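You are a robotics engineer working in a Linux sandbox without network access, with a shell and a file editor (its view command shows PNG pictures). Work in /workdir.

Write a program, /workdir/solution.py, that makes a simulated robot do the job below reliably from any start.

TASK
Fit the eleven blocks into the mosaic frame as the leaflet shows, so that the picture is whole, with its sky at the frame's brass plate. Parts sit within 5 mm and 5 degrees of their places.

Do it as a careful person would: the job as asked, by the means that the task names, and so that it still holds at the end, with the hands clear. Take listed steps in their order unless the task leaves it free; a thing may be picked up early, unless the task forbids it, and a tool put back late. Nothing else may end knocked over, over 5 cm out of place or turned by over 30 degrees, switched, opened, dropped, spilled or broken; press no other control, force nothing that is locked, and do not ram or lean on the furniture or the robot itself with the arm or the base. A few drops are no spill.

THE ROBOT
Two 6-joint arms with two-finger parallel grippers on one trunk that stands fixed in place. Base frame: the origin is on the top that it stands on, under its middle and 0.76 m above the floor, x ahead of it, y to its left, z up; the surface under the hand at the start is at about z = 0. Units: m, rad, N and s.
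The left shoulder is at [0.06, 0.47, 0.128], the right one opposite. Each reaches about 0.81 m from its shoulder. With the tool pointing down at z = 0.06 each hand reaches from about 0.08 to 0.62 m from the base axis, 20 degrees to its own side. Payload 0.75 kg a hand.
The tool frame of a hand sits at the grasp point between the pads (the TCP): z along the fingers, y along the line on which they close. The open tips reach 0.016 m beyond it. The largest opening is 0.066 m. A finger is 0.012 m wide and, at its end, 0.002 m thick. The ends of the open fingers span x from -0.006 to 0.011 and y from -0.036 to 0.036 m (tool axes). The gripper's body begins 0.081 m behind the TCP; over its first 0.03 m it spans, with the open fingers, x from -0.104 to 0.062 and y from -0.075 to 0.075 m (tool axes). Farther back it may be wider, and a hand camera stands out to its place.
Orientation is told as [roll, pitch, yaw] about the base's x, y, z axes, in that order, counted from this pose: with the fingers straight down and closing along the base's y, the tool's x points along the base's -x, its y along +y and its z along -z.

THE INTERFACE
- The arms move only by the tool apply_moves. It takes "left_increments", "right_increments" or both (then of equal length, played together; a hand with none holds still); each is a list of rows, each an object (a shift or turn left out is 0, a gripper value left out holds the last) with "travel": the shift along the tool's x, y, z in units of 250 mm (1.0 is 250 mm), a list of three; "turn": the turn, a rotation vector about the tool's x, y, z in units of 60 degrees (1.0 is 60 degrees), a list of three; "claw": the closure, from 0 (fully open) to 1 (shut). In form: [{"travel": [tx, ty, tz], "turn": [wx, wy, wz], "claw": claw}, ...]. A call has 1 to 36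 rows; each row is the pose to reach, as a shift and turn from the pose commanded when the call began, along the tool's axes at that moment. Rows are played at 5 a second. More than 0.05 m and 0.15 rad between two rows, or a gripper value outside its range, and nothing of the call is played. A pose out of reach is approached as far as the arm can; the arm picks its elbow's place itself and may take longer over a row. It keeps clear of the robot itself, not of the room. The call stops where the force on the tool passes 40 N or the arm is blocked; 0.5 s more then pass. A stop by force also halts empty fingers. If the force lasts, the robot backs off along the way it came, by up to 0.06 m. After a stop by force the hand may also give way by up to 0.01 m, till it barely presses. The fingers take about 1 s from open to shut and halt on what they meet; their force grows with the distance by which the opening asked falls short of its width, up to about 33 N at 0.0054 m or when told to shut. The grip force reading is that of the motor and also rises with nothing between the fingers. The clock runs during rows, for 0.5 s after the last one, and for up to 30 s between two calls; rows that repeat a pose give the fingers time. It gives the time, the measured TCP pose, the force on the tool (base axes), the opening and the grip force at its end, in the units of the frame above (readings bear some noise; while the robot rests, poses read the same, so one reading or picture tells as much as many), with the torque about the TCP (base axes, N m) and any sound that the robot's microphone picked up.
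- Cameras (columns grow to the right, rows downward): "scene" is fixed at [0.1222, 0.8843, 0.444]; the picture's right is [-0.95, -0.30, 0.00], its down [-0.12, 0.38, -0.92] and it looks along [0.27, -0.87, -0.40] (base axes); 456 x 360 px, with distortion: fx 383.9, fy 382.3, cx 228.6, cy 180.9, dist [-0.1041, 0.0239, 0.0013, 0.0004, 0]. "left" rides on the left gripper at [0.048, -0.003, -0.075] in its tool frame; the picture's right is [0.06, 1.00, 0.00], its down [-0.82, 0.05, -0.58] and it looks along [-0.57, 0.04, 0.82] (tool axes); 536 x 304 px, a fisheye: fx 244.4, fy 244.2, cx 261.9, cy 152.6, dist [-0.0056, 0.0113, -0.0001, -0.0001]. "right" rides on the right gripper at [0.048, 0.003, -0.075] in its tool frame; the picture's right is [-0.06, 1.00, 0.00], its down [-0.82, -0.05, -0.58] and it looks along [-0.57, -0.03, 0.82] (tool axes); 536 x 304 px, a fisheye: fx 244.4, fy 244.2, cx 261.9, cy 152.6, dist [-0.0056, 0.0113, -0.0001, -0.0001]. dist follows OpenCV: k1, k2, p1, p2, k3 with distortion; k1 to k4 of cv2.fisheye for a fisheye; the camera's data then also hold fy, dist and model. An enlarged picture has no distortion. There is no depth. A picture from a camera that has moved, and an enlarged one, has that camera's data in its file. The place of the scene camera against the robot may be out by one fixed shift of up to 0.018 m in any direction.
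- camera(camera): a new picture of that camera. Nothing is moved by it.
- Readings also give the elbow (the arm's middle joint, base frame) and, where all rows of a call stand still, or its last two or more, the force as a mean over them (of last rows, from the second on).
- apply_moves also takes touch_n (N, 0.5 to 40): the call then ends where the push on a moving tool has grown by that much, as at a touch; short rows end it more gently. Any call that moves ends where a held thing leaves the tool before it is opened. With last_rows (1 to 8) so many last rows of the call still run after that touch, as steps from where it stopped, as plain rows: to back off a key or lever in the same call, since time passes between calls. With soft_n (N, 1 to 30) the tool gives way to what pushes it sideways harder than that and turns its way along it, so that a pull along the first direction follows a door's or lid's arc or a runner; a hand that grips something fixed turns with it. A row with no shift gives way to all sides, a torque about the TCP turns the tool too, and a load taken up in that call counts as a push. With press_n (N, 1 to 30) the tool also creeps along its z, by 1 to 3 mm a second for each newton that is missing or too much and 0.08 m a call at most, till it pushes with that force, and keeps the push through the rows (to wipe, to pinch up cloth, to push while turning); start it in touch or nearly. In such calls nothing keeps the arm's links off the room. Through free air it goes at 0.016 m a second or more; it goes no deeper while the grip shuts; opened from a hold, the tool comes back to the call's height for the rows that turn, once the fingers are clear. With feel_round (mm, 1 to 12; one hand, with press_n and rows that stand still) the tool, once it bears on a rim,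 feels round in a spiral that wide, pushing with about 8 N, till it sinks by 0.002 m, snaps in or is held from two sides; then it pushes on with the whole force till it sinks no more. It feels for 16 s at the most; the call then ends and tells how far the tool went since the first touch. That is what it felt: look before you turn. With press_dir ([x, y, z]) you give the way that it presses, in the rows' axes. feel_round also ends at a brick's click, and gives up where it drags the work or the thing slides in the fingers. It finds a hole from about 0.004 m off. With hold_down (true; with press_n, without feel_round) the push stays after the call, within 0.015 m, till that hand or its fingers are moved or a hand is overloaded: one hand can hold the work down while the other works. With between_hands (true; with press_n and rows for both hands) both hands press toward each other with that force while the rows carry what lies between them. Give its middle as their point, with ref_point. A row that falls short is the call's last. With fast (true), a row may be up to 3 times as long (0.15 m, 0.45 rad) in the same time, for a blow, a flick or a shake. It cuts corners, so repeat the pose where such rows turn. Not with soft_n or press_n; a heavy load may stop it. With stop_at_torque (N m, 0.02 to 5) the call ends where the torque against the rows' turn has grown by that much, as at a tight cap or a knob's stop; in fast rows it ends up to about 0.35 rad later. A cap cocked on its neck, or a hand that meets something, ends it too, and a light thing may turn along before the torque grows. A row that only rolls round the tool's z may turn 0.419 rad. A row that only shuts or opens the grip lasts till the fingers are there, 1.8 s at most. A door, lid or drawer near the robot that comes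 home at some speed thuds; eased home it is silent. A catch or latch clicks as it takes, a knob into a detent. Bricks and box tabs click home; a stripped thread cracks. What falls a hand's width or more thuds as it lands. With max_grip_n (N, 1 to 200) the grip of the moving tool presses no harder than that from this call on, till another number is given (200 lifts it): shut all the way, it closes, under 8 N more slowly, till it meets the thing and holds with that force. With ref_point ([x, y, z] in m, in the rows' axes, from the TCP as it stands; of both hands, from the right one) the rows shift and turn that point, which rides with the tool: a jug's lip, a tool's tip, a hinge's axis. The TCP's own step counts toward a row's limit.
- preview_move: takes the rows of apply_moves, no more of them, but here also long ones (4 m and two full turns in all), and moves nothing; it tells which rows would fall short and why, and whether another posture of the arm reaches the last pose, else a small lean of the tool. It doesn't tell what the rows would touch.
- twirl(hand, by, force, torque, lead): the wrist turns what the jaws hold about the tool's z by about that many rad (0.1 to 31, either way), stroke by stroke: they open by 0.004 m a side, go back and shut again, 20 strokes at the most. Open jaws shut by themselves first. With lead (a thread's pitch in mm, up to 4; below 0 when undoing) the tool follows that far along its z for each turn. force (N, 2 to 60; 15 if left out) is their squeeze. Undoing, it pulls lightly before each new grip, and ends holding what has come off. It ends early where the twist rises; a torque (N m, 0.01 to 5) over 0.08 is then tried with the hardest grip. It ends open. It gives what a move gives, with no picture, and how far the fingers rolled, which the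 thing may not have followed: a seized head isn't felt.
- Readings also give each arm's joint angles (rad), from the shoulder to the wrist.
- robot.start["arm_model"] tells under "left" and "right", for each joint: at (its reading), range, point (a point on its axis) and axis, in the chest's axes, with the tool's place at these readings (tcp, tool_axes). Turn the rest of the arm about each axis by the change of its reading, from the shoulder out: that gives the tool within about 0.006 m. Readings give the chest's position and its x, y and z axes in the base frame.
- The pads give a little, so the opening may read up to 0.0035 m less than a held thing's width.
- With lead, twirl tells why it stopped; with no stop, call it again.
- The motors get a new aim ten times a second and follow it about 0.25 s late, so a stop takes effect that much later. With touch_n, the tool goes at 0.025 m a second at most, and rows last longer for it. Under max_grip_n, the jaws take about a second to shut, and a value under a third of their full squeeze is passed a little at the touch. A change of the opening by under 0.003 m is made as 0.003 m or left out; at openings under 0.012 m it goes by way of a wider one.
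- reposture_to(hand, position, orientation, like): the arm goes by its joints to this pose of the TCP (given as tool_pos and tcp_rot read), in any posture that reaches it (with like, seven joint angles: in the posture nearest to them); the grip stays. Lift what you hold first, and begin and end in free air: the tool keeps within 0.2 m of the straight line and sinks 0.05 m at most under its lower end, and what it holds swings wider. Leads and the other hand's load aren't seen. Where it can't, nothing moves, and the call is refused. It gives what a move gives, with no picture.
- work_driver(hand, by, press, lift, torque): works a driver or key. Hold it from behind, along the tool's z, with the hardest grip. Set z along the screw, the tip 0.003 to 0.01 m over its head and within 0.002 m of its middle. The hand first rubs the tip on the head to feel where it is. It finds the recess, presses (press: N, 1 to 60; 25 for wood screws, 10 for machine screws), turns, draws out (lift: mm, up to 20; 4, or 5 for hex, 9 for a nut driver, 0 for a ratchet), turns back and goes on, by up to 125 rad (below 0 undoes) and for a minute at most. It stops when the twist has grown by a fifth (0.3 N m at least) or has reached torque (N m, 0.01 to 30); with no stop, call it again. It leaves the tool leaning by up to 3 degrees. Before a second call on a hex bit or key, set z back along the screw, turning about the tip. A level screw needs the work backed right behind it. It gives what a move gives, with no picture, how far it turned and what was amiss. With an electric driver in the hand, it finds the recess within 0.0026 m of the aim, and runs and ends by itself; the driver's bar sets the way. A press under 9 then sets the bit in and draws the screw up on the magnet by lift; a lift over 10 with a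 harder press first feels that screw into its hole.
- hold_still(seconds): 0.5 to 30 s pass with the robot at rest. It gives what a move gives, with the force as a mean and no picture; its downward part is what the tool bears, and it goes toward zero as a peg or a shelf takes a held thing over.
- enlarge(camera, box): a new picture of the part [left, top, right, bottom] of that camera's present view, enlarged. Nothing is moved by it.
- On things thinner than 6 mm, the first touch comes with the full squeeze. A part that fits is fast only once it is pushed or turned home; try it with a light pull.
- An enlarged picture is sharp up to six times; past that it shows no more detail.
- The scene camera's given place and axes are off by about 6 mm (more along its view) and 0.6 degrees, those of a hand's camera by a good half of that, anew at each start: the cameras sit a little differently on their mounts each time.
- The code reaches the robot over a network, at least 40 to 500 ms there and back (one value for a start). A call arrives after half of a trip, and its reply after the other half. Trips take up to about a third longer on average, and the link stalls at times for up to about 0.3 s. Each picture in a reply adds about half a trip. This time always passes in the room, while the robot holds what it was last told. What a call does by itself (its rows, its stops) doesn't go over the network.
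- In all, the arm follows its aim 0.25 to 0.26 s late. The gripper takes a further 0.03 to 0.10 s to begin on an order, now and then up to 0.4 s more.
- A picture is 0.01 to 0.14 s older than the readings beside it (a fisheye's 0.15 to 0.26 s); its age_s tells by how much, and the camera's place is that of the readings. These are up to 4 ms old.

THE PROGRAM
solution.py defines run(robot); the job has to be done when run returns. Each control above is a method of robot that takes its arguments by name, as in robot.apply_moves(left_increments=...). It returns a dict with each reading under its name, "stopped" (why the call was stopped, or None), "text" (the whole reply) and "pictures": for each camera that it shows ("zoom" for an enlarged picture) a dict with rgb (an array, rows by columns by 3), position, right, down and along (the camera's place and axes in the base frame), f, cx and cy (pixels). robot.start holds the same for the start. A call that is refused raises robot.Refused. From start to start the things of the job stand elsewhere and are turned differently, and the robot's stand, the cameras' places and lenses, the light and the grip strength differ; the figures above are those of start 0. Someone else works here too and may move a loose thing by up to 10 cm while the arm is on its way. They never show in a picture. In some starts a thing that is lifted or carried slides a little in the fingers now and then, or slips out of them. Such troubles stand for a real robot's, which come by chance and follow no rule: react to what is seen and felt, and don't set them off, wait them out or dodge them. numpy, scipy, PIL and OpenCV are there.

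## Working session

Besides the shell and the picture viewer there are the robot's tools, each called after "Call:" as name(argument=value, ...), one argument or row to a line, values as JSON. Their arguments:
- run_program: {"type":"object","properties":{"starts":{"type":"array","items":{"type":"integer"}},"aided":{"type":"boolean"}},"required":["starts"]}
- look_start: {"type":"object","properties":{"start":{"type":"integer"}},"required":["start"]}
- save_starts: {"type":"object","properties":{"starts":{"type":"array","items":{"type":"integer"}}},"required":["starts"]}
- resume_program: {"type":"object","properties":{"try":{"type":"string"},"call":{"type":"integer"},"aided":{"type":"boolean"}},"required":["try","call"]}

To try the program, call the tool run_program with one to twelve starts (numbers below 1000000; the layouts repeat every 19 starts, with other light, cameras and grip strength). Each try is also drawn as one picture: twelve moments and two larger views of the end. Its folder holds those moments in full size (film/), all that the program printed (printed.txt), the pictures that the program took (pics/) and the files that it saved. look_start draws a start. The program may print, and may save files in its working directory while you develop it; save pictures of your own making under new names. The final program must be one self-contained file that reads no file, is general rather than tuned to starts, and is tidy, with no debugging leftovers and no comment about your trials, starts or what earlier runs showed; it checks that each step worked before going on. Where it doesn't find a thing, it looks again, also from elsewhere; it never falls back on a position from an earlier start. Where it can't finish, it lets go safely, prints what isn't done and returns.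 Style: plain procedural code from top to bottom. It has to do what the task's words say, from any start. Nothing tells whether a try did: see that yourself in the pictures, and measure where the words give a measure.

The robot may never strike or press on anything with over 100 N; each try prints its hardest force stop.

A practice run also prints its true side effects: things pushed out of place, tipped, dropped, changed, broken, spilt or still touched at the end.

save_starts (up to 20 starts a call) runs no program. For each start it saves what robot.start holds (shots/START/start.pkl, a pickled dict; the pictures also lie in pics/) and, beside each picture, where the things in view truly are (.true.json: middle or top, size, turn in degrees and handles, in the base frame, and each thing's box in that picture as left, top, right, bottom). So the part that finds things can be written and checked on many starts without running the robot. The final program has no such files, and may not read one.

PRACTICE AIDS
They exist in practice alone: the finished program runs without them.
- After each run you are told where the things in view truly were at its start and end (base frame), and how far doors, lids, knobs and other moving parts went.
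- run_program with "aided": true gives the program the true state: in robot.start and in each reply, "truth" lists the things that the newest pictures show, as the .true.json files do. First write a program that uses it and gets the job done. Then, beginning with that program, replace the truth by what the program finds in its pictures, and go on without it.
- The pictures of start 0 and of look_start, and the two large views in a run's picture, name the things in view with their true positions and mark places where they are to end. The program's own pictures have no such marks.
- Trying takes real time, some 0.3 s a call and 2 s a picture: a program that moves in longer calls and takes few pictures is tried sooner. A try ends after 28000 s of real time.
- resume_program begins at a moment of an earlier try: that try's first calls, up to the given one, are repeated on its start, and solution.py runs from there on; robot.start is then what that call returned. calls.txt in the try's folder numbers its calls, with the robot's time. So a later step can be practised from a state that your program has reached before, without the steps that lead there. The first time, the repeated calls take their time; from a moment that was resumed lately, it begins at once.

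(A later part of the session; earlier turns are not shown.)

```bash
cd /workdir; cat src/e_look.py
```

```text
# ---------------------------------------------------------------- looking

SURE, LIKELY, POSSIBLE, FAINT = 0.7, 0.6, 0.5, 0.4
SEATED_SLACK = np.array([0.001, 0.001, 0.0002, 0.003, 0.003, 0.02])
LEVEL_SLACK = np.array([0.005, 0.005, 0.005, 0.004, 0.004, 0.1])
TILTED_SLACK = np.array([0.005, 0.005, 0.0007, 0.004, 0.004, 0.02])
HELD_SLACK = np.array([0.003, 0.003, 0.003, 0.02, 0.02, 0.03])


def take_view(job, arm):
    """An enlarged picture from the hand, without the fingers and what lies outside the camera's own picture."""
    lens = job.robot.start["pictures"][arm.name]
    rows = len(lens["rgb"])
    box = [int(lens["cx"] - 165), 0, int(lens["cx"] + 165), rows]
    picture = job.robot.enlarge(camera=arm.name, box=box)["pictures"]["zoom"]
    arm.joints = inverse(arm, read_camera(picture) @ inv(arm.told_mount))
    view = new_view(picture, tool_of(job, arm) @ arm.mount)
    hide_fingers(view, arm.mount, arm.width)
    v, u = (np.indices(view.hidden.shape) - view.centre[::-1, None, None]) / view.f
    slant = np.hypot(u, v) + 1e-9
    view.hidden[np.abs(lens["cy"] + lens["f"] * np.arctan(slant) * v / slant - rows / 2) > rows / 2] = 1
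    job.calls += 1; view.entry = dict(tag="view", call=job.calls, hand=arm.name, picture=picture, camera=view.camera, mount=arm.mount, width=arm.width, joints=arm.joints, offsets=arm.offsets, room=job.room, held=arm.held, hold=arm.hold, blocks=dict(job.blocks), seated=list(job.seated), truth=job.truth(), found={}); job.log.append(view.entry)  #D
    return view


def viewpoint(target, angles, back):
    return pose(target, Rotation.from_euler("xyz", angles).as_matrix() @ DOWN) @ pose([0, 0, -back])


def covers_of(job, key):
    return {other: job.blocks[other] for other in job.blocks if other != key}


def sight_frame(job, arm, view, reaches=(0.004, 0.012)):
    """Find the camera's place from the frame and the blocks in it, and theirs in turn; tells whether it could."""
    covers = {key: job.blocks[key] for key in job.blocks if key not in job.seated}
    if arm.held:
        covers[arm.held] = tool_of(job, arm) @ arm.hold
    places = dict({key: levelled(job.blocks[key], SEAT_Z) for key in job.seated}, frame=job.mosaic)
    slacks = dict({key: SEATED_SLACK for key in job.seated}, frame=FIXED)
    results = []
    for reach in reaches:
        pixels = reach * view.f / (1.2 * (view.camera[2, 3] - SEAT_Z))
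        results.append(fit(view, places, slacks, np.r_[np.geomspace(max(pixels, 6), 3, 6), 2.5],
                           reach * np.array([0.7, 0.7, 0.7, 3, 3, 3]), covers=covers))
        if results[-1].agreement > SURE:
            break
    result = max(results, key=lambda each: each.agreement)
    say(job, "   frame", *["%.2f" % r.agreement for r in results], round(result.support["frame"][BORDER], 2), round(result.share["frame"], 2), mm(np.diag(result.doubt) ** 0.5), "moved", mm(gap(tool_of(job, arm), result.camera @ inv(arm.mount)))); view.entry["frame_fit"] = result  #D
    if result.agreement < POSSIBLE:
        return False
    view.camera = result.camera
    learn(job, arm, result.camera @ inv(arm.mount), result.doubt)
    for key in list(job.seated):
        if result.share[key] > 0.25 and result.support[key][PRINT] > POSSIBLE:
            job.blocks[key] = result.places[key]
        elif result.share[key] > 0.6 and max(result.support[key]) < 0.2:
            say(job, "SETBACK", "(%s is gone)" % key)  #D
            forget(job, key)
    return True


def park(job, arm):
    if np.abs(arm.joints - parked(arm)).max() > 0.1:
        go(job, arm, tool_of(job, arm, parked(arm)), None if arm.held else WIDEST)


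def make_way(job, arm):
    park(job, job.arms[1 - job.arms.index(arm)])


def look_at(job, arm, target, back):
    """A view of a spot from as nearly above as the arm can get, or None."""
    make_way(job, arm)
    scene, load = scenery(job, job.blocks), finger_points(WIDEST)
    leans = sorted(np.mgrid[-2:3, -2:3].reshape(2, -1).T * 0.22, key=np.linalg.norm)
    for roll, pitch in leans:
        goal = viewpoint(target, [roll, pitch, 0], back)
        joints = posture(job, arm, goal)
        if (joints is not None and (margins(joints) > [0.015, 0.1, 0.18, 0.3, 0.1, 0.1]).all()
                and min(room_for(job, arm, scene, joints, load)) > 0.015):
            go(job, arm, goal, WIDEST)
            return take_view(job, arm)
    return None


def seek_frame(job, arm):
    """Look for the frame from one spot after another, and the first time for the camera's place on the hand."""
    for x, y in ((-0.07, 0), (-0.12, 0), (-0.07, 0.12), (-0.07, -0.12), (0, 0), (-0.17, 0.1 * arm.side), (-0.05, 0)):
        view = look_at(job, arm, [x, y, FLOOR_Z], 0.2)
        if view is None:
            continue
        mount = find_mount(view, arm.mount, arm.width) if arm.mount is arm.told_mount else None
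        if mount is not None:
            say(job, "mount", arm.name, mm(gap(arm.mount, mount)))  #D
            view.camera, arm.mount = tool_of(job, arm) @ mount, mount
            hide_fingers(view, mount, arm.width)
        frame = find_frame(view, np.array([x + 0.07, y, RIM_Z]), 0.25)
        if frame is not None and arm.mount is not arm.told_mount:
            return frame
    raise Setback("the %s camera did not find the frame and its own fingers" % arm.name)


def calibrate(job, arm):
    """Find the frame, and from views of it the errors of the arm's joints."""
    frame = seek_frame(job, arm)
    job.mosaic = pose(turn=[0, 0, np.round(yaw_of(frame) / (np.pi / 2)) * np.pi / 2])
    learn(job, arm, job.mosaic @ inv(frame) @ tool_of(job, arm), np.diag([0.002] * 3 + [0.007] * 3) ** 2)
    seen = 0
    for x, y, roll, yaw in ((-0.06, 0.05, 0, -1.5), (-0.05, 0, -0.45, 0.9), (0.02, 0.17, 0.2, -1.7)):
        goal = viewpoint([x, y * arm.side, FLOOR_Z], [roll * arm.side, 0, yaw * arm.side], 0.11)
        if route(job, arm, scenery(job, job.blocks), tool_of(job, arm), goal, finger_points(WIDEST)):
            go(job, arm, goal)
            seen += sight_frame(job, arm, take_view(job, arm), (0.012, 0.025))
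    say(job, "calibrated", arm.name, seen, mm(arm.offsets), mm(gap(np.eye(4), job.room)))  #D
    return seen > 0


def trace_frame(job):
    """Look for the frame anew and, if it has been moved, note its new place and that of the blocks in it."""
    frame = levelled(seek_frame(job, next(arm for arm in job.arms if not arm.held)), 0)
    if np.linalg.norm(gap(job.mosaic, frame) * [1, 1, 0, 0, 0, 0.1]) > 0.008:
        say(job, "SETBACK", "(frame moved)", mm(gap(job.mosaic, frame)))  #D
        for key in job.seated:
            job.blocks[key] = frame @ inv(job.mosaic) @ job.blocks[key]
        job.mosaic = frame


def prefer_level(view, key, found, starts, covers):
    """Glare can feign a tilt: gives a level place and its score instead of those found, if it is nearly as good."""
    level = max((track_block(view, key, levelled(start), LEVEL_SLACK, 0.003, covers) for start in starts),
                key=score_of)
    return level if level[1] > found[1] - 0.035 else found


def is_free(job, key, place):
    """Whether nothing else is known to be at this place of the block."""
    scene = scenery(job, covers_of(job, key))
    return distance(carry(place, at_height(CELLS[key], -0.003)), np.vstack([scene.low, scene.tall])) > 0


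def look_round(job, arm, key, hints, fallen):
    """Look from all sides at a block that is not level; gives the likeliest place that the hints lead to, and its score."""
    spot, covers = np.r_[carry(hints[0], [0, 0, -THICK / 2])[:2], 0.03], covers_of(job, key)
    views = [look_at(job, arm, spot + [x, y, 0], 0.15) for x, y in ((-0.01, 0), (-0.04, 0.12), (-0.14, 0), (-0.04, -0.12))]
    views = [view for view in views if view]
    if fallen and views:
        hints = hints[:4] + [place for place, _ in find_tumbled(views[0], key, spot, covers)[:8]]
    found = [triangulate(views, key, place, covers) for place in hints]
    say(job, "round", key, len(views), *["%.2f %s;" % (s, job.off(key, p)) for p, s in sorted(found, key=score_of, reverse=True)[:3]])  #D
    return max(found, key=score_of)


def spot_block(job, arm, view, key, middle, fallen):
    """The block's likeliest place round middle, and its score; one that has fallen may lie high or any way up."""
    place, score = find_block(view, key, middle, 0.22)
    if fallen and score < SURE:
        place, score = max((place, score), find_block(view, key, middle + [0, 0, 0.027], 0.22), key=score_of)
    place = prefer_level(view, key, (place, score), [place], {})[0]
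    hints = [place] if score > POSSIBLE and tilt_of(place) > TILTED else []
    if fallen and score < SURE:
        hints += [hint for hint, mark in find_tumbled(view, key, middle - [0.02, 0, 0], covers_of(job, key)) if mark > LIKELY]
    hints = [hint for hint in hints if is_free(job, key, hint)]
    closer = look_round(job, arm, key, hints, fallen) if hints else (place, 0)
    return closer if closer[1] > (POSSIBLE if tilt_of(place) > TILTED else score) else (place, score)


def search(job, keys, near=None):
    """Look over the table, from the given place outward, till these blocks are found; tells whether they are.

    A doubtful find gets a closer look, and stands only if no view gives a better one and no other block lies there.
    """
    spots = [(x, y, 0.21) for y in (-0.3, 0.3) for x in (-0.07, 0.05)] + [(-0.19, -0.3, 0.21), (0.14, -0.27, 0.28)]
    spots += [(x, y, 0.21) for y in (0.3, -0.1, 0.1, -0.42, 0.42) for x in (-0.2, -0.11, -0.01, 0.08)]
    if near is not None:
        spots = [(near[0] + x, near[1], 0.2) for x in (-0.02, -0.11, 0.06)] + sorted(
            spots, key=lambda spot: np.hypot(spot[0] - near[0], spot[1] - near[1]))
    finds = {key: [] for key in keys}

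    def best_find(key):
        return max([find for find in finds[key] if is_free(job, key, find[0])] + [(None, POSSIBLE)], key=score_of)

    for count, (x, y, back) in enumerate(spots):
        wanted = [key for key in keys if key not in job.blocks
                  and best_find(key)[1] < (SURE if count < 5 and near is None else LIKELY)]
        if not wanted:
            break
        arm = job.arms[int(carry(job.room, [x, y, 0])[1] < 0)]
        view = look_at(job, arm, [x, y, 0.03], back)
        for key in wanted if view else ():
            place, score = spot_block(job, arm, view, key, np.array([x + 0.04, y, 0.028]), near is not None)
            if score > POSSIBLE: say(job, "found" if score > SURE else "doubtful", key, round(score, 2), "off", job.off(key, place)); view.entry["found"][key] = place  #D
            if score > SURE:
                job.blocks[key] = place
            elif score > best_find(key)[1] and is_free(job, key, place):
                finds[key].append((place, score))
                if score < LIKELY:
                    spots.insert(max(count + 1, 4), (place[0, 3] - 0.02, place[1, 3], 0.15))
    for key in sorted(keys, key=lambda key: -best_find(key)[1]):
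        if key not in job.blocks and best_find(key)[0] is not None:
            job.blocks[key] = best_find(key)[0]
    return all(key in job.blocks for key in keys)


def locate(job, view, key, reach):
    """A block's place near the one noted, and its score; without its print, one view tells little of height and tilt."""
    before, covers = job.blocks[key], covers_of(job, key)
    found = track_block(view, key, before, reach=reach, covers=covers)
    if tilt_of(before) > TILTED and not shows_print(view, before):
        starts = at_height(np.mgrid[-1:2, -1:2].reshape(2, -1).T * reach / 2, 0)
        kept = max((track_block(view, key, shifted(before, start), TILTED_SLACK, 0.003, covers) for start in starts),
                   key=score_of)
        if kept[1] > max(found[1] - 0.15, POSSIBLE) or tilt_of(before) > ASKEW:
            return kept
    if found[1] < SURE:
        found = max(found, find_block(view, key, before[:3, 3], 0.12), key=score_of)
    return prefer_level(view, key, found, [found[0], before], covers)


def sight_block(job, arm, key, reach):
    """Look at a block near the hand and note where it and those beside it are now; tells how far it seems moved."""
    view, before = take_view(job, arm), job.blocks[key]
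    if np.abs(carry(inv(job.mosaic), before[:3, 3])[:2]).max() < 0.11:
        sight_frame(job, arm, view)
    place, score = locate(job, view, key, reach)
    say(job, "  sight", key, round(score, 2), "moved", mm(gap(before, place)), "off", job.off(key, place)); view.entry["found"][key] = place  #D
    if score < (POSSIBLE if tilt_of(before) < ASKEW else FAINT):
        forget(job, key)
        raise Setback("the %s block is not where it was" % NAMES[key])
    job.blocks[key] = place
    for other, was in covers_of(job, key).items():
        if other not in job.seated and np.linalg.norm(gap(was, place)[:3]) < 0.13:
            now, score = track_block(view, other, was, reach=max(reach, 0.006), covers=covers_of(job, other))
            if score > SURE:
                job.blocks[other] = now
                view.entry["found"][other] = now  #D
    return np.abs(gap(before, place)[:3]).max()


def look_closer(job, key):
    """Note the block's place from nearby, which is truer than from afar."""
    middle = carry(job.blocks[key], [0, 0, -THICK / 2])
    arm = job.arms[int(carry(job.room, middle)[1] < 0)]
    if any(look_at(job, arm, middle + [x, 0, 0], back) for x, back in ((-0.02, 0.07), (-0.04, 0.08), (-0.05, 0.11))):
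        sight_block(job, arm, key, 0.012)


def forget(job, key):
    job.lost[key] = job.blocks.pop(key)[:3, 3]
    job.seated = [other for other in job.seated if other != key]


def inspect(job, keys):
    """Look at these blocks in the frame from above, with the hand that is nearer."""
    x, y, _ = np.mean([job.blocks[key][:3, 3] for key in keys], 0)
    arm = job.arms[int(carry(job.room, [x, y, 0])[1] < 0)]
    view = look_at(job, arm, [x / 2 - 0.05, y / 2, SEAT_Z], 0.11)
    job.seated = [key for key in job.seated if key not in keys]
    if view is None or not sight_frame(job, arm, view, (0.004, 0.012, 0.025)):
        trace_frame(job)
        raise Setback("the frame is not where it was")
    for key in keys:
        job.blocks[key], score = locate(job, view, key, 0.005)
        say(job, "  inspect", key, round(score, 2), "off", job.off(key, job.blocks[key])); view.entry["found"][key] = job.blocks[key]  #D
        if score < POSSIBLE:
            forget(job, key)


def sight_load(job, arm):
    """Check that the block is still held and note how it sits between the fingers; gives the view if that shows it."""
    key = arm.held
    if arm.width < EMPTY:
        raise Setback("the %s block has left the hand" % NAMES[key])
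    if not is_upright(inv(arm.hold)):
        return None
    view, tool = take_view(job, arm), tool_of(job, arm)
    place, score = track_block(view, key, tool @ arm.hold, HELD_SLACK, 0.003)
    if score < SURE:
        place, score = max([(place, score)] + [
            track_block(view, key, tool @ pose(TIP, [0, pitch, 0]) @ pose([0, 0, 0.003] - TIP) @ arm.hold, reach=0.008)
            for pitch in (0, -0.2, 0.2, -0.45, 0.45)], key=score_of)
    say(job, "   load", key, round(score, 2), "width", arm.width, "slid", mm(gap(arm.hold, inv(tool) @ place)), "off", job.off(key, place)); view.entry["found"][key] = place  #D
    if score < POSSIBLE:
        return None
    arm.hold = inv(tool) @ place
    return view
```

```bash
cd /workdir; cat src/d_arm.py
```

```text
# ---------------------------------------------------------------- the arms

DOWN = np.diag([-1.0, 1.0, -1.0])
TIP = np.array([3.7, 0, 16.4]) * MM
WIDEST = 0.066
EMPTY = 0.012  # fingers that are closer than this hold no block
# The joints are waist, shoulder, elbow, forearm, wrist and roll; all at 0, the arm points straight up.
AXES = (2, 1, 1, 2, 1, 2)
LOWEST = np.array([-1.31, -1.0, 0.42, -1.9, 0.3, -2.99])
HIGHEST = np.array([1.31, 1.35, 2.7, 1.9, 2.15, 2.99])
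SCATTER = np.array([0.0015, 0.0025, 0.005, 0.0015, 0.0022, 0.0015])  # of a joint's small steps
JOINT_SETS = np.array(list(np.ndindex(2, 2, 2, 2, 2, 2)))


class Setback(Exception):
    """A step did not work out."""


def read_tool(reply, name):
    return pose(reply[name + "_tool_pos"], Rotation.from_euler("xyz", reply[name + "_tcp_rot"]).as_matrix() @ DOWN)


def read_camera(picture):
    axes = np.array([picture["right"], picture["down"], picture["along"]]).T
    return pose(picture["position"], Rotation.from_matrix(axes).as_matrix())


def new_arm(start, name, side):
    model, tool = start["arm_model"][name], read_tool(start, name)
    shoulder, elbow, wrist = np.array(model["point"])[[1, 3, 5]]
    upper, fore, hand = np.linalg.norm([elbow - shoulder, wrist - elbow, model["tcp"] - wrist], axis=1)
    mount = inv(tool) @ read_camera(start["pictures"][name])
    arm = SimpleNamespace(name=name, side=side, shoulder=shoulder + start["chest position"], upper=upper, fore=fore,
                          hand=hand, told_mount=mount, mount=mount, offsets=np.zeros(6), fix=np.zeros(6),
                          width=start[name + "_width"], way=np.zeros(6), stuck=np.zeros(6), held=None, hold=None,
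                          astray=False)
    arm.joints = arm.command = inverse(arm, tool)
    return arm


def links(arm, joints):
    """The frames of the six joints and of the tool in the base's axes."""
    frames, frame = [], pose(arm.shoulder)
    for angle, axis, length in zip(joints, AXES, (0, arm.upper, 0, arm.fore, 0, arm.hand)):
        frames.append(frame @ pose(turn=angle * np.eye(3)[axis]))
        frame = frames[-1] @ pose([0, 0, length])
    return frames + [frame]


def jacobian_of(arm, joints):
    *frames, tool = links(arm, joints)
    axes = np.array([frame[:3, axis] for frame, axis in zip(frames, AXES)])
    return np.c_[np.cross(axes, [tool[:3, 3] - frame[:3, 3] for frame in frames]), axes].T


def inverse(arm, tool):
    """The joint angles for a tool pose in the base's axes; out of reach, the elbow is straight."""
    x, y, z = tool[:3, 3] - arm.hand * tool[:3, 2] - arm.shoulder
    bend = (x * x + y * y + z * z - arm.upper ** 2 - arm.fore ** 2) / (2 * arm.upper * arm.fore)
    waist, elbow = np.arctan2(y, x), np.arccos(np.clip(bend, -1, 1))
    shoulder = np.arctan2(np.hypot(x, y), z) - np.arctan2(arm.fore * np.sin(elbow), arm.upper + arm.fore * np.cos(elbow))
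    rest = rot([0, -shoulder - elbow, 0]) @ rot([0, 0, -waist]) @ tool[:3, :3]
    return np.array([waist, shoulder, elbow, np.arctan2(rest[1, 2], rest[0, 2]),
                     np.arccos(np.clip(rest[2, 2], -1, 1)), np.arctan2(rest[2, 1], -rest[2, 0])])


def wrapped(angle):
    return (angle + np.pi) % (2 * np.pi) - np.pi


def tool_of(job, arm, joints=None):
    """Where the tool truly is in the room at these joint readings, or now."""
    joints = arm.joints if joints is None else joints
    return nudged(inv(job.room) @ links(arm, joints + arm.offsets)[-1], arm.fix)


def posture(job, arm, tool):
    """The joint readings at which the tool truly has this pose in the room, or None if they are out of bounds."""
    joints = wrapped(inverse(arm, job.room @ nudged(tool, -arm.fix)) - arm.offsets)
    within = (joints > np.minimum(LOWEST, arm.joints - 0.015)) & (joints < np.maximum(HIGHEST, arm.joints + 0.015))
    return joints if within.all() else None


def margins(joints):
    return np.minimum(joints - LOWEST, HIGHEST - joints)


def parked(arm):
    """The posture in which the hand waits, high up on its own side."""
    return inverse(arm, pose([0.29, 0.39 * arm.side, 0.22], DOWN))


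def learn(job, arm, tool, doubt=np.zeros((6, 6))):
    """Take a tool pose that was seen in the room into the Kalman filter of the room's place and the joints' offsets."""
    seen, joints = job.room @ tool, arm.joints + arm.offsets
    slope = np.zeros((6, 18))
    slope[:, :6] = -np.eye(6)
    slope[:3, 3:6] = -np.cross(np.eye(3), seen[:3, 3] - job.room[:3, 3]).T
    first = 6 + 6 * job.arms.index(arm)
    slope[:, first:first + 6] = jacobian_of(arm, joints)
    job.doubt[:6, :6] += np.diag([0.0001, 0.0001, 0, 0, 0, 0.0003]) ** 2  # the board may slide
    noise = doubt + np.diag([0.0012] * 3 + [0.006] * 3) ** 2
    gain = job.doubt @ slope.T @ np.linalg.inv(slope @ job.doubt @ slope.T + noise)
    steps = (gain @ gap(links(arm, joints)[-1], seen)).reshape(3, 6)
    job.doubt = job.doubt - gain @ slope @ job.doubt
    job.room = nudged(job.room, steps[0])
    for each, step in zip(job.arms, steps[1:]):
        each.offsets, each.fix = each.offsets + step, np.zeros(6)
    arm.fix = gap(tool_of(job, arm), tool)


def lag(arm, joints, way):
    """How far weight and friction leave each joint from its command when it last turned the given way."""
    radius = arm.upper * np.sin(joints[1]) + arm.fore * np.sin(joints[1] + joints[2])
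    return (np.array([0, 0.037 * radius, 0.008, 0, 0, 0])
            - way * np.array([0.0027, 0.028 * radius, 0.007, 0.0027, 0.003, 0.0025]))


def note(job, reply):
    for arm in job.arms:
        arm.joints, arm.width = inverse(arm, read_tool(reply, arm.name)), reply[arm.name + "_width"]
    job.reply = reply  #D


def play(job, arm, commands, opening=None, **limits):
    """Send joint commands as rows, adding rows where they lie too far apart."""
    dense = [arm.command]
    for command in commands:
        step = np.abs(gap(links(arm, dense[-1])[-1], links(arm, command)[-1]))
        count = int(max(np.linalg.norm(step[:3]) / 0.047, np.linalg.norm(step[3:]) / 0.143)) + 1
        dense += list(np.linspace(dense[-1], command, count + 1)[1:])
    claw = {} if opening is None else {"claw": float(np.clip(1 - opening / WIDEST, 0, 1))}
    for first in range(1, len(dense), 20):
        back = inv(links(arm, arm.command)[-1])
        rows = [back @ links(arm, command)[-1] for command in dense[first:first + 20]]
        rows = [dict(claw, travel=(row[:3, 3] / 0.25).tolist(), turn=(rotvec(row) * 3 / np.pi).tolist()) for row in rows]
        reply = job.robot.apply_moves(**{arm.name + "_increments": rows}, **limits)
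        note(job, reply)
        arm.command = dense[first:first + 20][-1]
        job.log.append(dict(tag="move", t=reply["t"], hand=arm.name, command=arm.command, joints=arm.joints, way=arm.way, tool=tool_of(job, arm), force=reply[arm.name + "_wrist_force"], width=arm.width, stopped=reply["stopped"], text=reply["text"] if reply["stopped"] or "sound" in reply["text"] or "hear" in reply["text"] else "")); job.calls += 1  #D
        if reply["stopped"] or "out of reach" in reply["text"]:
            arm.way, arm.astray = np.zeros(6), True
            arm.command = arm.joints - (0 if reply["stopped"] else lag(arm, arm.joints, arm.way))
            raise Setback("the %s arm was stopped: %s" % (arm.name, reply["stopped"] or "out of reach"))


def follow(job, arm, postures, opening=None, rest=2):
    """Go through joint readings, commanding each beyond the joints' friction."""
    commands, last, arm.stuck = [], arm.joints, np.zeros(6)
    for joints in postures:
        arm.way = np.where(np.abs(joints - last) > 0.0005, np.sign(joints - last), arm.way)
        commands.append(joints - lag(arm, joints, arm.way))
        last = joints
    play(job, arm, commands + commands[-1:] * rest, opening)


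def inch(job, arm, tool, point, leeway):
    """One small step toward a pose, exact to about leeway for a point on the tool; tells whether one was of use.

    Every joint that turns adds its scatter, so only those turn that do more good
    than that. The others are commanded to the middle of their friction, where they stick.
    """
    leeway = np.array([leeway, leeway, 0.0013, 0.018, 0.018, leeway / 0.05])
    before, now = arm.joints, job.room @ tool_of(job, arm)
    error = gap(now @ pose(point), job.room @ tool @ pose(point)) / leeway
    slope = jacobian_of(arm, before + arm.offsets)
    slope[:3] += np.cross(slope[3:].T, now[:3, :3] @ point).T
    slopes = slope / leeway[:, None] * JOINT_SETS[:, None]
    steps = np.linalg.pinv(slopes) @ error * JOINT_SETS
    left = ((error - (slopes @ steps[..., None])[..., 0]) ** 2).sum(1)
    step = steps[np.argmin(left + ((slopes ** 2).sum(1) * (SCATTER ** 2 / 2 + (0.06 * steps) ** 2)).sum(1))]
    say(job, "      inch", mm(error * leeway), "step", mm(step), mm(arm.stuck * (arm.stuck * step > 0)))  #D
    if step.any():
        arm.way = np.where(step, np.sign(step), np.sign(arm.way) * [0, 0.5, 0, 0, 0, 0])
        more = arm.stuck * (arm.stuck * step > 0)
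        play(job, arm, [before + step + more - lag(arm, before, arm.way)] * 2)
        arm.stuck = np.clip(more + 0.002 * np.sign(step), -0.005, 0.005) * (step * (arm.joints - before) < step ** 2 / 4)
    return step.any()


def raised(arm, tool, height):
    """The pose from which the shoulder alone lowers the tool by this height onto the given one."""
    step = jacobian_of(arm, arm.joints)[:, 1]
    return nudged(tool, step * height / step[2])


def miss(job, arm, tool, point):
    """How far a point on the tool is from its place at this pose: sideways, counting yaw too, and upward."""
    height = carry(tool_of(job, arm), point)[2] - carry(tool, point)[2]
    off = gap(raised(arm, tool, height) @ pose(point), tool_of(job, arm) @ pose(point))
    return np.linalg.norm(off[[0, 1, 5]] * [1, 1, 0.04]), height


def settle(job, arm, tool, point, leeway, steps=4):
    for _ in range(steps):
        sideways, height = miss(job, arm, tool, point)
        if (sideways < leeway and abs(height) < 0.0015) or not inch(job, arm, tool, point, leeway / 1.4):
            break


def sink(job, arm, tool, point, leeway, depth):
    """Go down through a pose to this depth below it in gentle steps, lining up first; tells whether it got there."""
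    stalls = 0
    for _ in range(12):
        height = miss(job, arm, tool, point)[1]
        if height < 0.0012 - depth or stalls == 2:
            break
        if height > -0.0015 and not stalls:
            settle(job, arm, raised(arm, tool, height), point, leeway, 3)
            height = miss(job, arm, tool, point)[1]
        inch(job, arm, raised(arm, tool, min(max(height - 0.0045, -depth), height - 0.003)), point, 0.0008)
        stalls = stalls + 1 if miss(job, arm, tool, point)[1] > height - 0.0012 else 0
    return miss(job, arm, tool, point)[1] < 0.002 - depth


def set_fingers(job, arm, opening, force=200):
    play(job, arm, [arm.command] * 2, opening, max_grip_n=force)


def reposture(job, arm, joints):
    """Go to a posture by the robot's own way, which also sets the command exactly."""
    tool = links(arm, joints)[-1]
    angles = Rotation.from_matrix(tool[:3, :3] @ DOWN).as_euler("xyz")
    note(job, job.robot.reposture_to(hand=arm.name, position=tool[:3, 3].tolist(), orientation=angles.tolist()))
    arm.command, arm.astray = joints, False
    job.calls += 1  #D


# ---------------------------------------------------------------- keeping clear

# Boxes as x, y and z ranges in millimetres: the workplace in the room's axes, the robot in the base's.
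FURNITURE = ((146, 450, -450, -70, 0, 260),  # drying box
             (102, 150, -345, -327, 65, 190),  # its handle
             (125, 150, -425, -385, 60, 100),  # its knob
             (90, 250, -612, -450, 0, 60),  # its cord
             (40, 250, -612, -565, 0, 200),  # its plug
             (-900, 900, -900, -612, 0, 900),  # wall
             (132, 300, -30, 390, 0, 50), (150, 300, -30, 390, 0, 130), (179, 300, -30, 390, 0, 290),  # leaflet
             (38, 102, 418, 482, 0, 60),  # cup
             (25, 260, 482, 620, 0, 60))  # bowl
GROUND = ((-900, 900, -900, 900, -100, 0), (-120, 120, -400, 400, -100, 9))
ROBOT = ((-100, 60, -60, 60, 0, 800), (-40, 145, 385, 555, 0, 30), (-40, 145, -555, -385, 0, 30),
         (-10, 125, 405, 535, 0, 160), (-10, 125, -535, -405, 0, 160))
# In the mosaic's axes: floor, rims and the plate's knob.
FRAME = ((-125, 125, -111, 111, 0, 21), (-112.5, -98.5, -98.5, 98.5, 0, 31), (98.5, 112.5, -98.5, 98.5, 0, 31),
         (-112.5, 112.5, -98.5, -84.5, 0, 31), (-112.5, 112.5, 84.5, 98.5, 0, 31), (-5, 5, 87, 97, 0, 36))
# In the tool's axes: rail, bracket, camera and motor.
BODY = ((-26, 26, -76, 76, -105, -79), (-113, -25, -23, 23, -145, -100), (26, 63, -13, 13, -95, -65),
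        (-35, 40, -42, 42, -215, -105))


def boxes(ranges, frame=np.eye(4)):
    """Solids, one to a row: the pose that leads into the box's own axes, and its half sizes."""
    ranges = np.reshape(ranges, (-1, 3, 2)) * MM
    return np.array([np.r_[inv(frame @ pose(r.mean(1)))[:3].ravel(), (r[:, 1] - r[:, 0]) / 2] for r in ranges])


def block_boxes(key, place):
    half = (CELL / 2 - INSET) / MM
    return boxes([(x - half, x + half, y - half, y + half, -THICK / MM, 0) for x, y in CELLS[key] / MM], place)


def shell(ranges, step):
    """Points on a box's surface."""
    ranges = np.reshape(ranges, (3, 2))
    axes = [np.linspace(low, high, int((high - low) / step) + 2) for low, high in ranges]
    points = np.stack(np.meshgrid(*axes), -1).reshape(-1, 3)
    return points[(points[..., None] == ranges).any((1, 2))] * MM


def finger_points(opening):
    depths = (-70, -50, -30, -15, -4, 3, 8, 12, 16.4)
    profile = [np.interp(depths, (-50, -30, 16.4), sizes) for sizes in
               ((-24, -18, -1.3), (27, 19, 8.7), (4, 3, 0), (28, 22, 2))]
    points = np.array([(x, y, z) for z, x0, x1, y0, y1 in zip(depths, *profile)
                       for x in (x0, (x0 + x1) / 2, x1) for y in (y0, y1)]) * MM + [0, opening / 2, 0]
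    return np.vstack([points, points * [1, -1, 1]])


def block_points(key):
    points = np.vstack([outline(key), walk(outline(key), 0.009)[0], CELLS[key]])
    return np.vstack([at_height(points, 0), at_height(points, -THICK)])


BODY_POINTS = np.vstack([shell(ranges, 18) for ranges in BODY])


def distances(points, solids):
    """Each point's distance from the nearest solid; below 0 inside it."""
    frames = solids[:, :12].reshape(-1, 3, 4)
    beyond = np.abs(frames[:, :, :3] @ points.T + frames[:, :, 3:]) - solids[:, 12:, None]
    return (np.linalg.norm(np.maximum(beyond, 0), axis=1) + np.minimum(beyond.max(1), 0)).min(0)


def distance(points, solids):
    return distances(points, solids).min(initial=1)


def scenery(job, blocks):
    """The solids to keep well away from, and the low ones that the fingers work among."""
    return SimpleNamespace(
        tall=np.vstack([boxes(FURNITURE), boxes(ROBOT, inv(job.room))]),
        low=np.vstack([boxes(GROUND), boxes(FRAME, job.mosaic)] + [block_boxes(*item) for item in blocks.items()]))


def room_for(job, arm, scene, joints, extra):
    """How much room is to spare at a posture: for the arm and hand, and for the extra points on the tool."""
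    frames = [inv(job.room) @ frame for frame in links(arm, joints + arm.offsets)]
    limbs = np.vstack([carry(frames[1], [[-0.05, 0, 0.22], [-0.06, 0, 0.29]]),
                       carry(frames[2], at_height(np.zeros((7, 2)), np.linspace(0, arm.fore, 7)))])
    tool = tool_of(job, arm, joints)
    body, extra = carry(tool, BODY_POINTS), carry(tool, extra)
    return (min(distance(limbs, scene.tall) - 0.05, distance(body, scene.tall) - 0.008,
                distance(body[body[:, 2] < 0.1], scene.low) - 0.008),
            min(distance(extra, scene.tall) - 0.002, distance(extra[extra[:, 2] < 0.1], scene.low)))


def line(job, arm, tools, step=0.035):
    """Postures along straight lines through tool poses, swinging about the vertical the way the roll joint can."""
    ends = [posture(job, arm, tool) for tool in tools]
    if any(end is None for end in ends):
        return None
    postures = ends[:1]
    for start, end, change in zip(tools, tools[1:], np.diff(ends, axis=0)):
        swing = change[0] - change[5] + wrapped(yaw_of(end @ inv(start)) - change[0] + change[5])
        rest = gap(nudged(start, np.array([0, 0, 0, 0, 0, swing])), end)
        count = int(max(np.linalg.norm(rest[:3]) / step, (abs(swing) + np.linalg.norm(rest[3:])) / 0.125)) + 1
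        for part in np.arange(1, count + 1) / count:
            turn = rot([0, 0, (part - 1) * swing]) @ rot(part * rest[3:]) @ rot([0, 0, swing]) @ start[:3, :3]
            postures.append(posture(job, arm, pose(start[:3, 3] + part * rest[:3], turn)))
            if postures[-1] is None or np.abs(postures[-1] - postures[-2]).max() > 0.5:
                return None
    return postures[1:]


def route(job, arm, scene, start, goal, extra):
    """Postures along the shortest of some simple ways that is clear, or None."""
    def via(tool, height, drawn_in, upright):
        x, y, z = carry(tool, [0, 0, -max(height - tool[2, 3], 0) / max(-tool[2, 2], 0.5)])
        turn = rot([0, 0, yaw_of(tool @ pose(turn=DOWN))]) @ DOWN if upright else tool[:3, :3]
        return pose([-0.06, np.clip(y, -0.27, 0.3), z] if drawn_in else [x, y, z], turn)

    def rooms(joints):
        return *room_for(job, arm, scene, joints, extra), distance(carry(tool_of(job, arm, joints), extra), scene.low)

    def clear(postures):
        return postures and all((rooms(joints) >= needed).all() for joints in postures)

    ends = [posture(job, arm, tool) for tool in (start, goal)]
    if ends[0] is None or ends[1] is None:
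        return None
    needed = np.minimum(np.minimum(*map(rooms, ends)) - 0.002, 0.012)
    ways = [[start, goal]]
    for out, height in product((start, shifted(start, [-0.04, 0, 0.003])), (0.09, 0.115, 0.16)):
        for first, second, upright in np.ndindex(2, 2, 2):
            leaving = [via(out, height, *how) for how in ((0, 0), (first, 0), (first, upright))]
            arriving = [via(goal, height, *how) for how in ((second, upright), (second, 0), (0, 0))]
            ways.append([start, out, *leaving, *arriving, goal])
    for way in ways:
        way = [way[0]] + [tool for last, tool in zip(way, way[1:]) if np.abs(tool - last).max() > 1e-6]
        postures = line(job, arm, way if len(way) > 1 else way * 2)
        if clear(postures):
            return postures
    postures = [joints for a, b in ((ends[0], parked(arm)), (parked(arm), ends[1]))
                for joints in np.linspace(a, b, int(np.abs(b - a).max() / 0.06) + 2)[1:]]
    return postures if clear(postures) else None


def load_of(key, hold, opening):
    """Points on the fingers and on the block between them, in the tool's axes."""
    fingers = finger_points(opening)
    return fingers if key is None else np.vstack([fingers, carry(hold, block_points(key))])


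def go(job, arm, goal, opening=None):
    """Take the tool to a pose along a clear way."""
    load = load_of(arm.held, arm.hold, max(arm.width, opening or 0))
    postures = route(job, arm, scenery(job, job.blocks), tool_of(job, arm), goal, load)
    if postures is None:
        raise Setback("no clear way for the %s arm" % arm.name)
    follow(job, arm, postures, opening, 3)


def straight(job, arm, goal, step=0.012, opening=None, rest=2):
    postures = line(job, arm, [tool_of(job, arm), goal], step)
    if postures is None:
        raise Setback("out of the %s arm's reach" % arm.name)
    follow(job, arm, postures, opening, rest)


def back_off(job, arm):
    """Lift the hand clear of what it works among, and put its command right after a stop."""
    tool, scene = tool_of(job, arm), scenery(job, {})
    if tool[2, 3] < 0.08:
        goals = [shifted(tool, shift) for shift in ([0, 0, 0.03], -0.03 * tool[:3, 2], [-0.02, 0, 0.025])]
        postures = [posture(job, arm, goal) for goal in goals]
        rooms = [-1 if joints is None else min(room_for(job, arm, scene, joints, TIP[None])[0], 0) for joints in postures]
        if max(rooms) > -1:
            follow(job, arm, np.linspace(arm.joints, postures[np.argmax(rooms)], 4)[1:])
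        else:
            follow(job, arm, [arm.joints - [0, 0.06, 0, 0, 0, 0]])
    if arm.astray:
        reposture(job, arm, arm.command)
```

```bash
cd /workdir; sed -n '/^def find_frame/,$p' src/c_vision.py; cat src/0_debug.py; cat dev/t33.py; cat dev/t39.py; cat dev/h_free.py
```

```text
def find_frame(view, middle, size):
    """The frame's place with its brass plate to the north, or None."""
    results = [fit(view, {"frame": shifted(start, [0, 0, lift - middle[2]])}, {"frame": FREE * [1, 1, 1, 0.3, 0.3, 1]},
                   [24, 16, 12, 8, 6, 4, 3, 2.5])
               for start in guesses(view, "frame", middle, size, 4) for lift in (0, -0.015, 0.015)]
    place = max(results, key=lambda r: r.support["frame"][BORDER] * r.share["frame"]).places["frame"]
    either = [fit(view, {"frame": place @ pose(turn=[0, 0, yaw])}, {"frame": FREE}, [3, 2.5]) for yaw in (0, np.pi)]
    wrong, right = sorted(either, key=lambda r: r.support["frame"][PLATE])
    support = right.support["frame"]
    if support[BORDER] > 0.6 and right.share["frame"] > 0.5 and support[PLATE] > wrong.support["frame"][PLATE] + 0.1:
        return right.places["frame"]
    return None


def find_mount(view, mount, width):
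    """The camera's true place on the hand, from where it sees the fingers, or None."""
    for shift in sorted(np.mgrid[-1:2, -1:2, -1:2].reshape(3, -1).T * 0.006, key=np.linalg.norm):
        bare = SimpleNamespace(**dict(vars(view), camera=mount @ pose(shift), hidden=0 * view.hidden))
        result = fit(bare, {"fingers": np.eye(4)}, {"fingers": FIXED}, [24, 16, 10, 6, 4, 3, 3],
                     np.array([0.005] * 3 + [0.004] * 3), {"fingers": finger_edges(width)})
        if result.support["fingers"][BORDER] > 0.85:
            return result.camera
    return None
import pickle, time  #D
def mm(v): return "[" + " ".join("%.1f" % (1000 * a) for a in np.ravel(v)) + "]"  #D
def say(job, *words):  #D
    if not hasattr(job, "log"): return print(*words)  #D
    with open("say.txt", "a") as out: print("%d %.0fs" % (job.calls, job.reply["t"]), *words, file=out)  #D
    if words[0] in ("SETBACK", "END") and tuple(map(str, words)) != getattr(job, "said", None): job.said = tuple(map(str, words)); print(job.calls, *words)  #D
def debug(job):  #D
    job.log, job.calls, job.reply, robot = [], 0, job.robot.start, job.robot  #D
    last = [robot.start]  #D
    class Spy:  #D
        start, Refused = robot.start, getattr(robot, "Refused", Exception)  #D
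        def __getattr__(self, name):  #D
            def call(**args):  #D
                last[0] = getattr(robot, name)(**args); return last[0]  #D
            return call  #D
    job.robot = Spy()  #D
    job.truth = lambda: {t["name"]: t for t in last[0].get("truth", [])}  #D
    def off(key, place):  #D
        t, f = job.truth().get(NAMES[key] + " mosaic block"), {t["name"]: t for t in robot.start.get("truth", [])}.get("mosaic frame")  #D
        if not t or not f or place is None: return "-"  #D
        return mm(carry(place, [0, 0, -0.01]) - t["centre"] + [*f["centre"][:2], 0]) + " yaw %.1f tilt %.1f/%s" % (np.degrees(wrapped(yaw_of(place) - np.radians(t["yaw"]))), np.degrees(tilt_of(place)), t["tilt"])  #D
    job.off = off  #D
def worst(job):  #D
    o = np.array([offset(job, k) for k in job.seated] or [np.zeros(6)])  #D
    return "worst %.1f mm %.1f deg" % (1000 * np.hypot(o[:, 0], o[:, 1]).max(), np.degrees(np.abs(o[:, 5]).max()))  #D
from lib import *
from scipy.optimize import differential_evolution
CASES={'L7':('038_start216',40,'m'),'L13':('038_start222',38,'m'),'L14':('038_start223',26,'m'),'L15':('038_start224',24,'h'),'L3':('038_start212',40,'P'),'L1':('038_start210',36,'m'),'L1b':('038_start229',38,'m')}
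def getjob(n):
    d,c,k=CASES[n];job=job_at(d,c)
    for e in load(d):
        if e['tag']=='view' and e['call']<=c:
            for kk,p in e['found'].items():
                if kk not in job.blocks: job.blocks[kk]=p
    for a in job.arms:a.joints=a.command=parked(a)
    return job,k
if __name__=='__main__':
  for n in CASES:
    job,k=getjob(n);p=job.blocks[k]
    print(n,k,mm(p[:3,3]),'yaw',round(np.degrees(yaw_of(p))),'tilt',round(np.degrees(tilt_of(p))),mm(carry(p,at_height(outline(k),0))))
    print('    others',{o:mm(q[:2,3]) for o,q in job.blocks.items() if o!=k and np.linalg.norm(q[:2,3]-p[:2,3])<.13})
    print('    can grip',can_grip(job,k,p,{},np.inf),'plan',plan(job,k) is not None)
  ims=[]
  for n in CASES:
    job,k=getjob(n);im=np.full((420,420,3),255,np.uint8)
    P=lambda q:np.int32(np.c_[-(q[:,1]/MM+30),200-q[:,0]/MM]*[1,1]*1.0+[0,0])
    for b in FURNITURE[:3]+GROUND[1:]+((-111,111,-125,125,0,0),):
        cv2.polylines(im,[P(rectangle(*b[:4])*MM)],True,(0,0,0),1)
    for o,q in job.blocks.items():
        cv2.polylines(im,[P(carry(q,at_height(outline(o),0)))],True,(255,0,0) if o==k else (0,0,255),1);cv2.putText(im,o,tuple(P(q[None,:3,3])[0]),0,.5,(0,0,0))
    cv2.putText(im,n,(5,20),0,.7,(0,0,0),2);ims.append(im)
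  sheet(ims,4,'../v/a.png',1)
from t33 import *
CASES['L1c']=('038_start248',38,'m')
for n in sys.argv[1:]:
    job,k=getjob(n);p0=job.blocks[k]
    for dx in (0,.003,-.003):
        job.blocks[k]=shifted(p0,[dx,0,0]);t=time.time()
        G=skew_grips(job,k) if tilt_of(p0)<TILTED else grips(k,job.blocks[k])
        print(n,dx,len(G),round(time.time()-t,1),end=' ');r=plan(job,k,G);print('      ',r is not None,round(time.time()-t,1))


def free(job, key):
    for arm in job.arms:
        if arm.held:
            put_aside(job, arm)
    if not search(job, [key], job.lost.get(key)) or can_grip(job, key, job.blocks[key], {}, np.inf):
        return True
    move_on(job, key)
    return False


def assemble(job):
    persist(job, 2, stand_by)
    for arm in job.arms:
        persist(job, 3, calibrate, arm)
    persist(job, 2, search, list(NAMES))
    for key in NAMES:
        persist(job, 6, free, key)
    return False
```

```bash
cd /workdir; cp -r src bak/044; cd dev; cat ed.py; sed -n 1,200p lib.py | head -70; grep -n "plan\|stroke\|SETBACK\|soft\|drawn\|sight m\|sight h" ../runs/044_start261/say.txt | head -40
```

```text
def _p(p): return '/workdir/src/'+p+('' if p.endswith('.py') else '.py')
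def sub(p,pairs,b=None):
    p=_p(p);s=open(p).read()
    for a,b in (pairs if b is None else [(pairs,b)]):
        assert s.count(a)==1,(p,a,s.count(a));s=s.replace(a,b)
    open(p,'w').write(s)
def between(p,a,b,new):
    p=_p(p);s=open(p).read();i=s.index(a);j=s.index(b,i) if b else len(s);open(p,'w').write(s[:i]+new+s[j:])
import pickle,time,sys,os,glob
for _f in sorted(glob.glob('/workdir/src/[a-z]_*.py'))+['/workdir/src/0_debug.py']: exec(compile(open(_f).read(),_f,'exec'))
from ld import load,sheet
campose=read_camera;readpose=read_tool
def draw(im,view,key,place,col,camera=None):
    camera=view.camera if camera is None else camera
    if key in NAMES: cv2.polylines(im,[np.int32(np.clip(project(view,carry(inv(camera)@place,at_height(outline(key),0))),-9999,9999)*16)],True,col,1,cv2.LINE_AA,4)
    else:
        for x,y in ((98.5,84.5),(112.5,98.5)):
            for a in project(view,carry(inv(camera)@place,at_height(walk(rectangle(-x,x,-y,y)*MM,.004)[0],RIM_Z))):cv2.circle(im,tuple(np.int32(np.clip(a,-9,999))),1,col,-1)
def start_of(d): return pickle.load(open('/workdir/shots/%d/start.pkl'%(int(d.split('start')[1])%19),'rb'))
def view_of(e,lens=None):
    v=new_view(e['picture'],e['camera']);hide_fingers(v,e['mount'],e['width'])
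    vv,u=(np.indices(v.hidden.shape)-v.centre[::-1,None,None])/v.f;s=np.hypot(u,vv)+1e-9
    v.hidden[np.abs(152.6+244.4*np.arctan(s)*vv/s-152)>152]=1
    return v
MOS=pose(turn=[0,0,-np.pi/2])
def shown(e):
    v=view_of(e);im=e['picture']['rgb'].copy();im[v.hidden>0]//=2
    for k,p in e['found'].items():
        if p is not None:draw(im,v,k,p,(255,0,255),e['frame_fit'].camera if 'frame_fit' in e and not e['held'] and e.get('frame_ok') else None)
    if 'frame_fit' in e:
        r=e['frame_fit']
        for k,p in r.places.items():draw(im,v,k,p,(0,255,0),r.camera)
    cv2.putText(im,'%d %s %s'%(e['call'],e['hand'],e['held'] or ''),(5,22),0,.7,(255,255,0),2);return im
def job_at(d,call=None):
    L=load(d);st=start_of(d);V=[e for e in L if e['tag']=='view' and (call is None or e['call']<=call)];e=V[-1]
    job=SimpleNamespace(arms=[new_arm(st,'left',1),new_arm(st,'right',-1)],room=e['room'],mosaic=MOS,blocks=dict(e['blocks'],**e['found']),seated=list(e['seated']),tried=[],lost={},attempts=Counter(),shoves=Counter(),presses=Counter())
    for a in job.arms:
        m=[v for v in V if v['hand']==a.name][-1];a.offsets=m['offsets'];a.mount=m['mount'];a.joints=a.command=m['joints'] if m is e else parked(a)
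        if m is e: a.held,a.hold,a.width=e['held'],e['hold'],e['width']
    return job
22:36 100s   sight m 0.83 moved [0.8 4.5 -1.3 3.6 62.6 17.5] off [4.9 -1.3 0.4] yaw -0.1 tilt 3.7/5
23:36 100s stroke m right cost 1.9 spot [-2.8 -25.2 0.0] shift [-49.3 24.3 0.0] axis [ 0.56 -0.32 -0.77] x [ 0.66 -0.38  0.64]
24:39 129s   sight m 0.66 moved [-0.5 0.3 -1.7 -4.1 -63.1 -9.4] off [5.0 -1.0 -1.4] yaw -0.7 tilt 0.1/5
29:49 147s   sight m 0.71 moved [36.5 -25.7 1.9 0.5 -0.7 -313.2] off [1.1 -1.4 0.5] yaw 0.4 tilt 0.0/0
30:53 158s   sight m 0.82 moved [3.9 0.1 -0.5 -0.5 -0.7 6.8] off [5.1 -1.3 0.0] yaw 0.8 tilt 0.1/0
31:53 158s stroke m right cost 1.87 spot [-3.5 -26.1 0.0] shift [-70.9 37.1 0.0] axis [ 0.56 -0.32 -0.77] x [ 0.66 -0.38  0.64]
32:56 186s   sight m 0.92 moved [-1.8 0.5 -0.8 1.6 -0.2 -3.2] off [3.3 -0.8 -0.8] yaw 0.6 tilt 0.1/0
37:67 208s   sight m 0.46 moved [-104.1 94.7 3.1 -33.7 366.2 1715.9] off [-156.5 123.4 -1.2] yaw 107.8 tilt 18.6/90
38:67 208s SETBACK the middling block is not where it was
41:79 235s plan m right cost 4.92 at [-5.0 -13.9 -10.0] width 0.02 yaw -76 pitch 0 closing [0.46 0.12 0.88] open [40.0] draw 0 room [7.1 5.9] stage [30.0 -360.0 29.0 -0.0 -0.0 -2094.4]
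42:82 260s   sight m 0.99 moved [-0.7 4.1 -0.6 2.4 -0.1 -1.7] off [4.4 0.1 -1.7] yaw 0.1 tilt 90.9/90
43:84 263s   sight m 0.95 moved [-0.3 0.0 -0.4 2.6 0.0 1.6] off [4.1 0.1 -2.1] yaw 0.1 tilt 90.8/90
54:101 286s   drawn [1.7 -5.0 6.7] yaw 0.9 tilt 45.2/0
```

```bash
cd /workdir; ls runs | grep 044; cd dev; time python t33.py 2>&1 | grep -v Traceback | head -20
```

```text
044_start235
044_start241
044_start242
044_start243
044_start254
044_start261
044_start267
044_start286
L7 m [114.9 -273.5 28.9] yaw 178 tilt 0 [126.9 -315.4 28.9 129.8 -232.4 28.9 102.8 -231.5 28.9 99.9 -314.5 28.9]
    others {'P': '[57.3 -181.7]'}
  File "/workdir/dev/t33.py", line 17, in <module>
    print('    can grip',can_grip(job,k,p,{},np.inf),'plan',plan(job,k) is not None)
                                                            ~~~~^^^^^^^
TypeError: plan() missing 1 required positional argument: 'choice'
real	0m1.259s
user	0m1.020s
sys	0m0.321s
```

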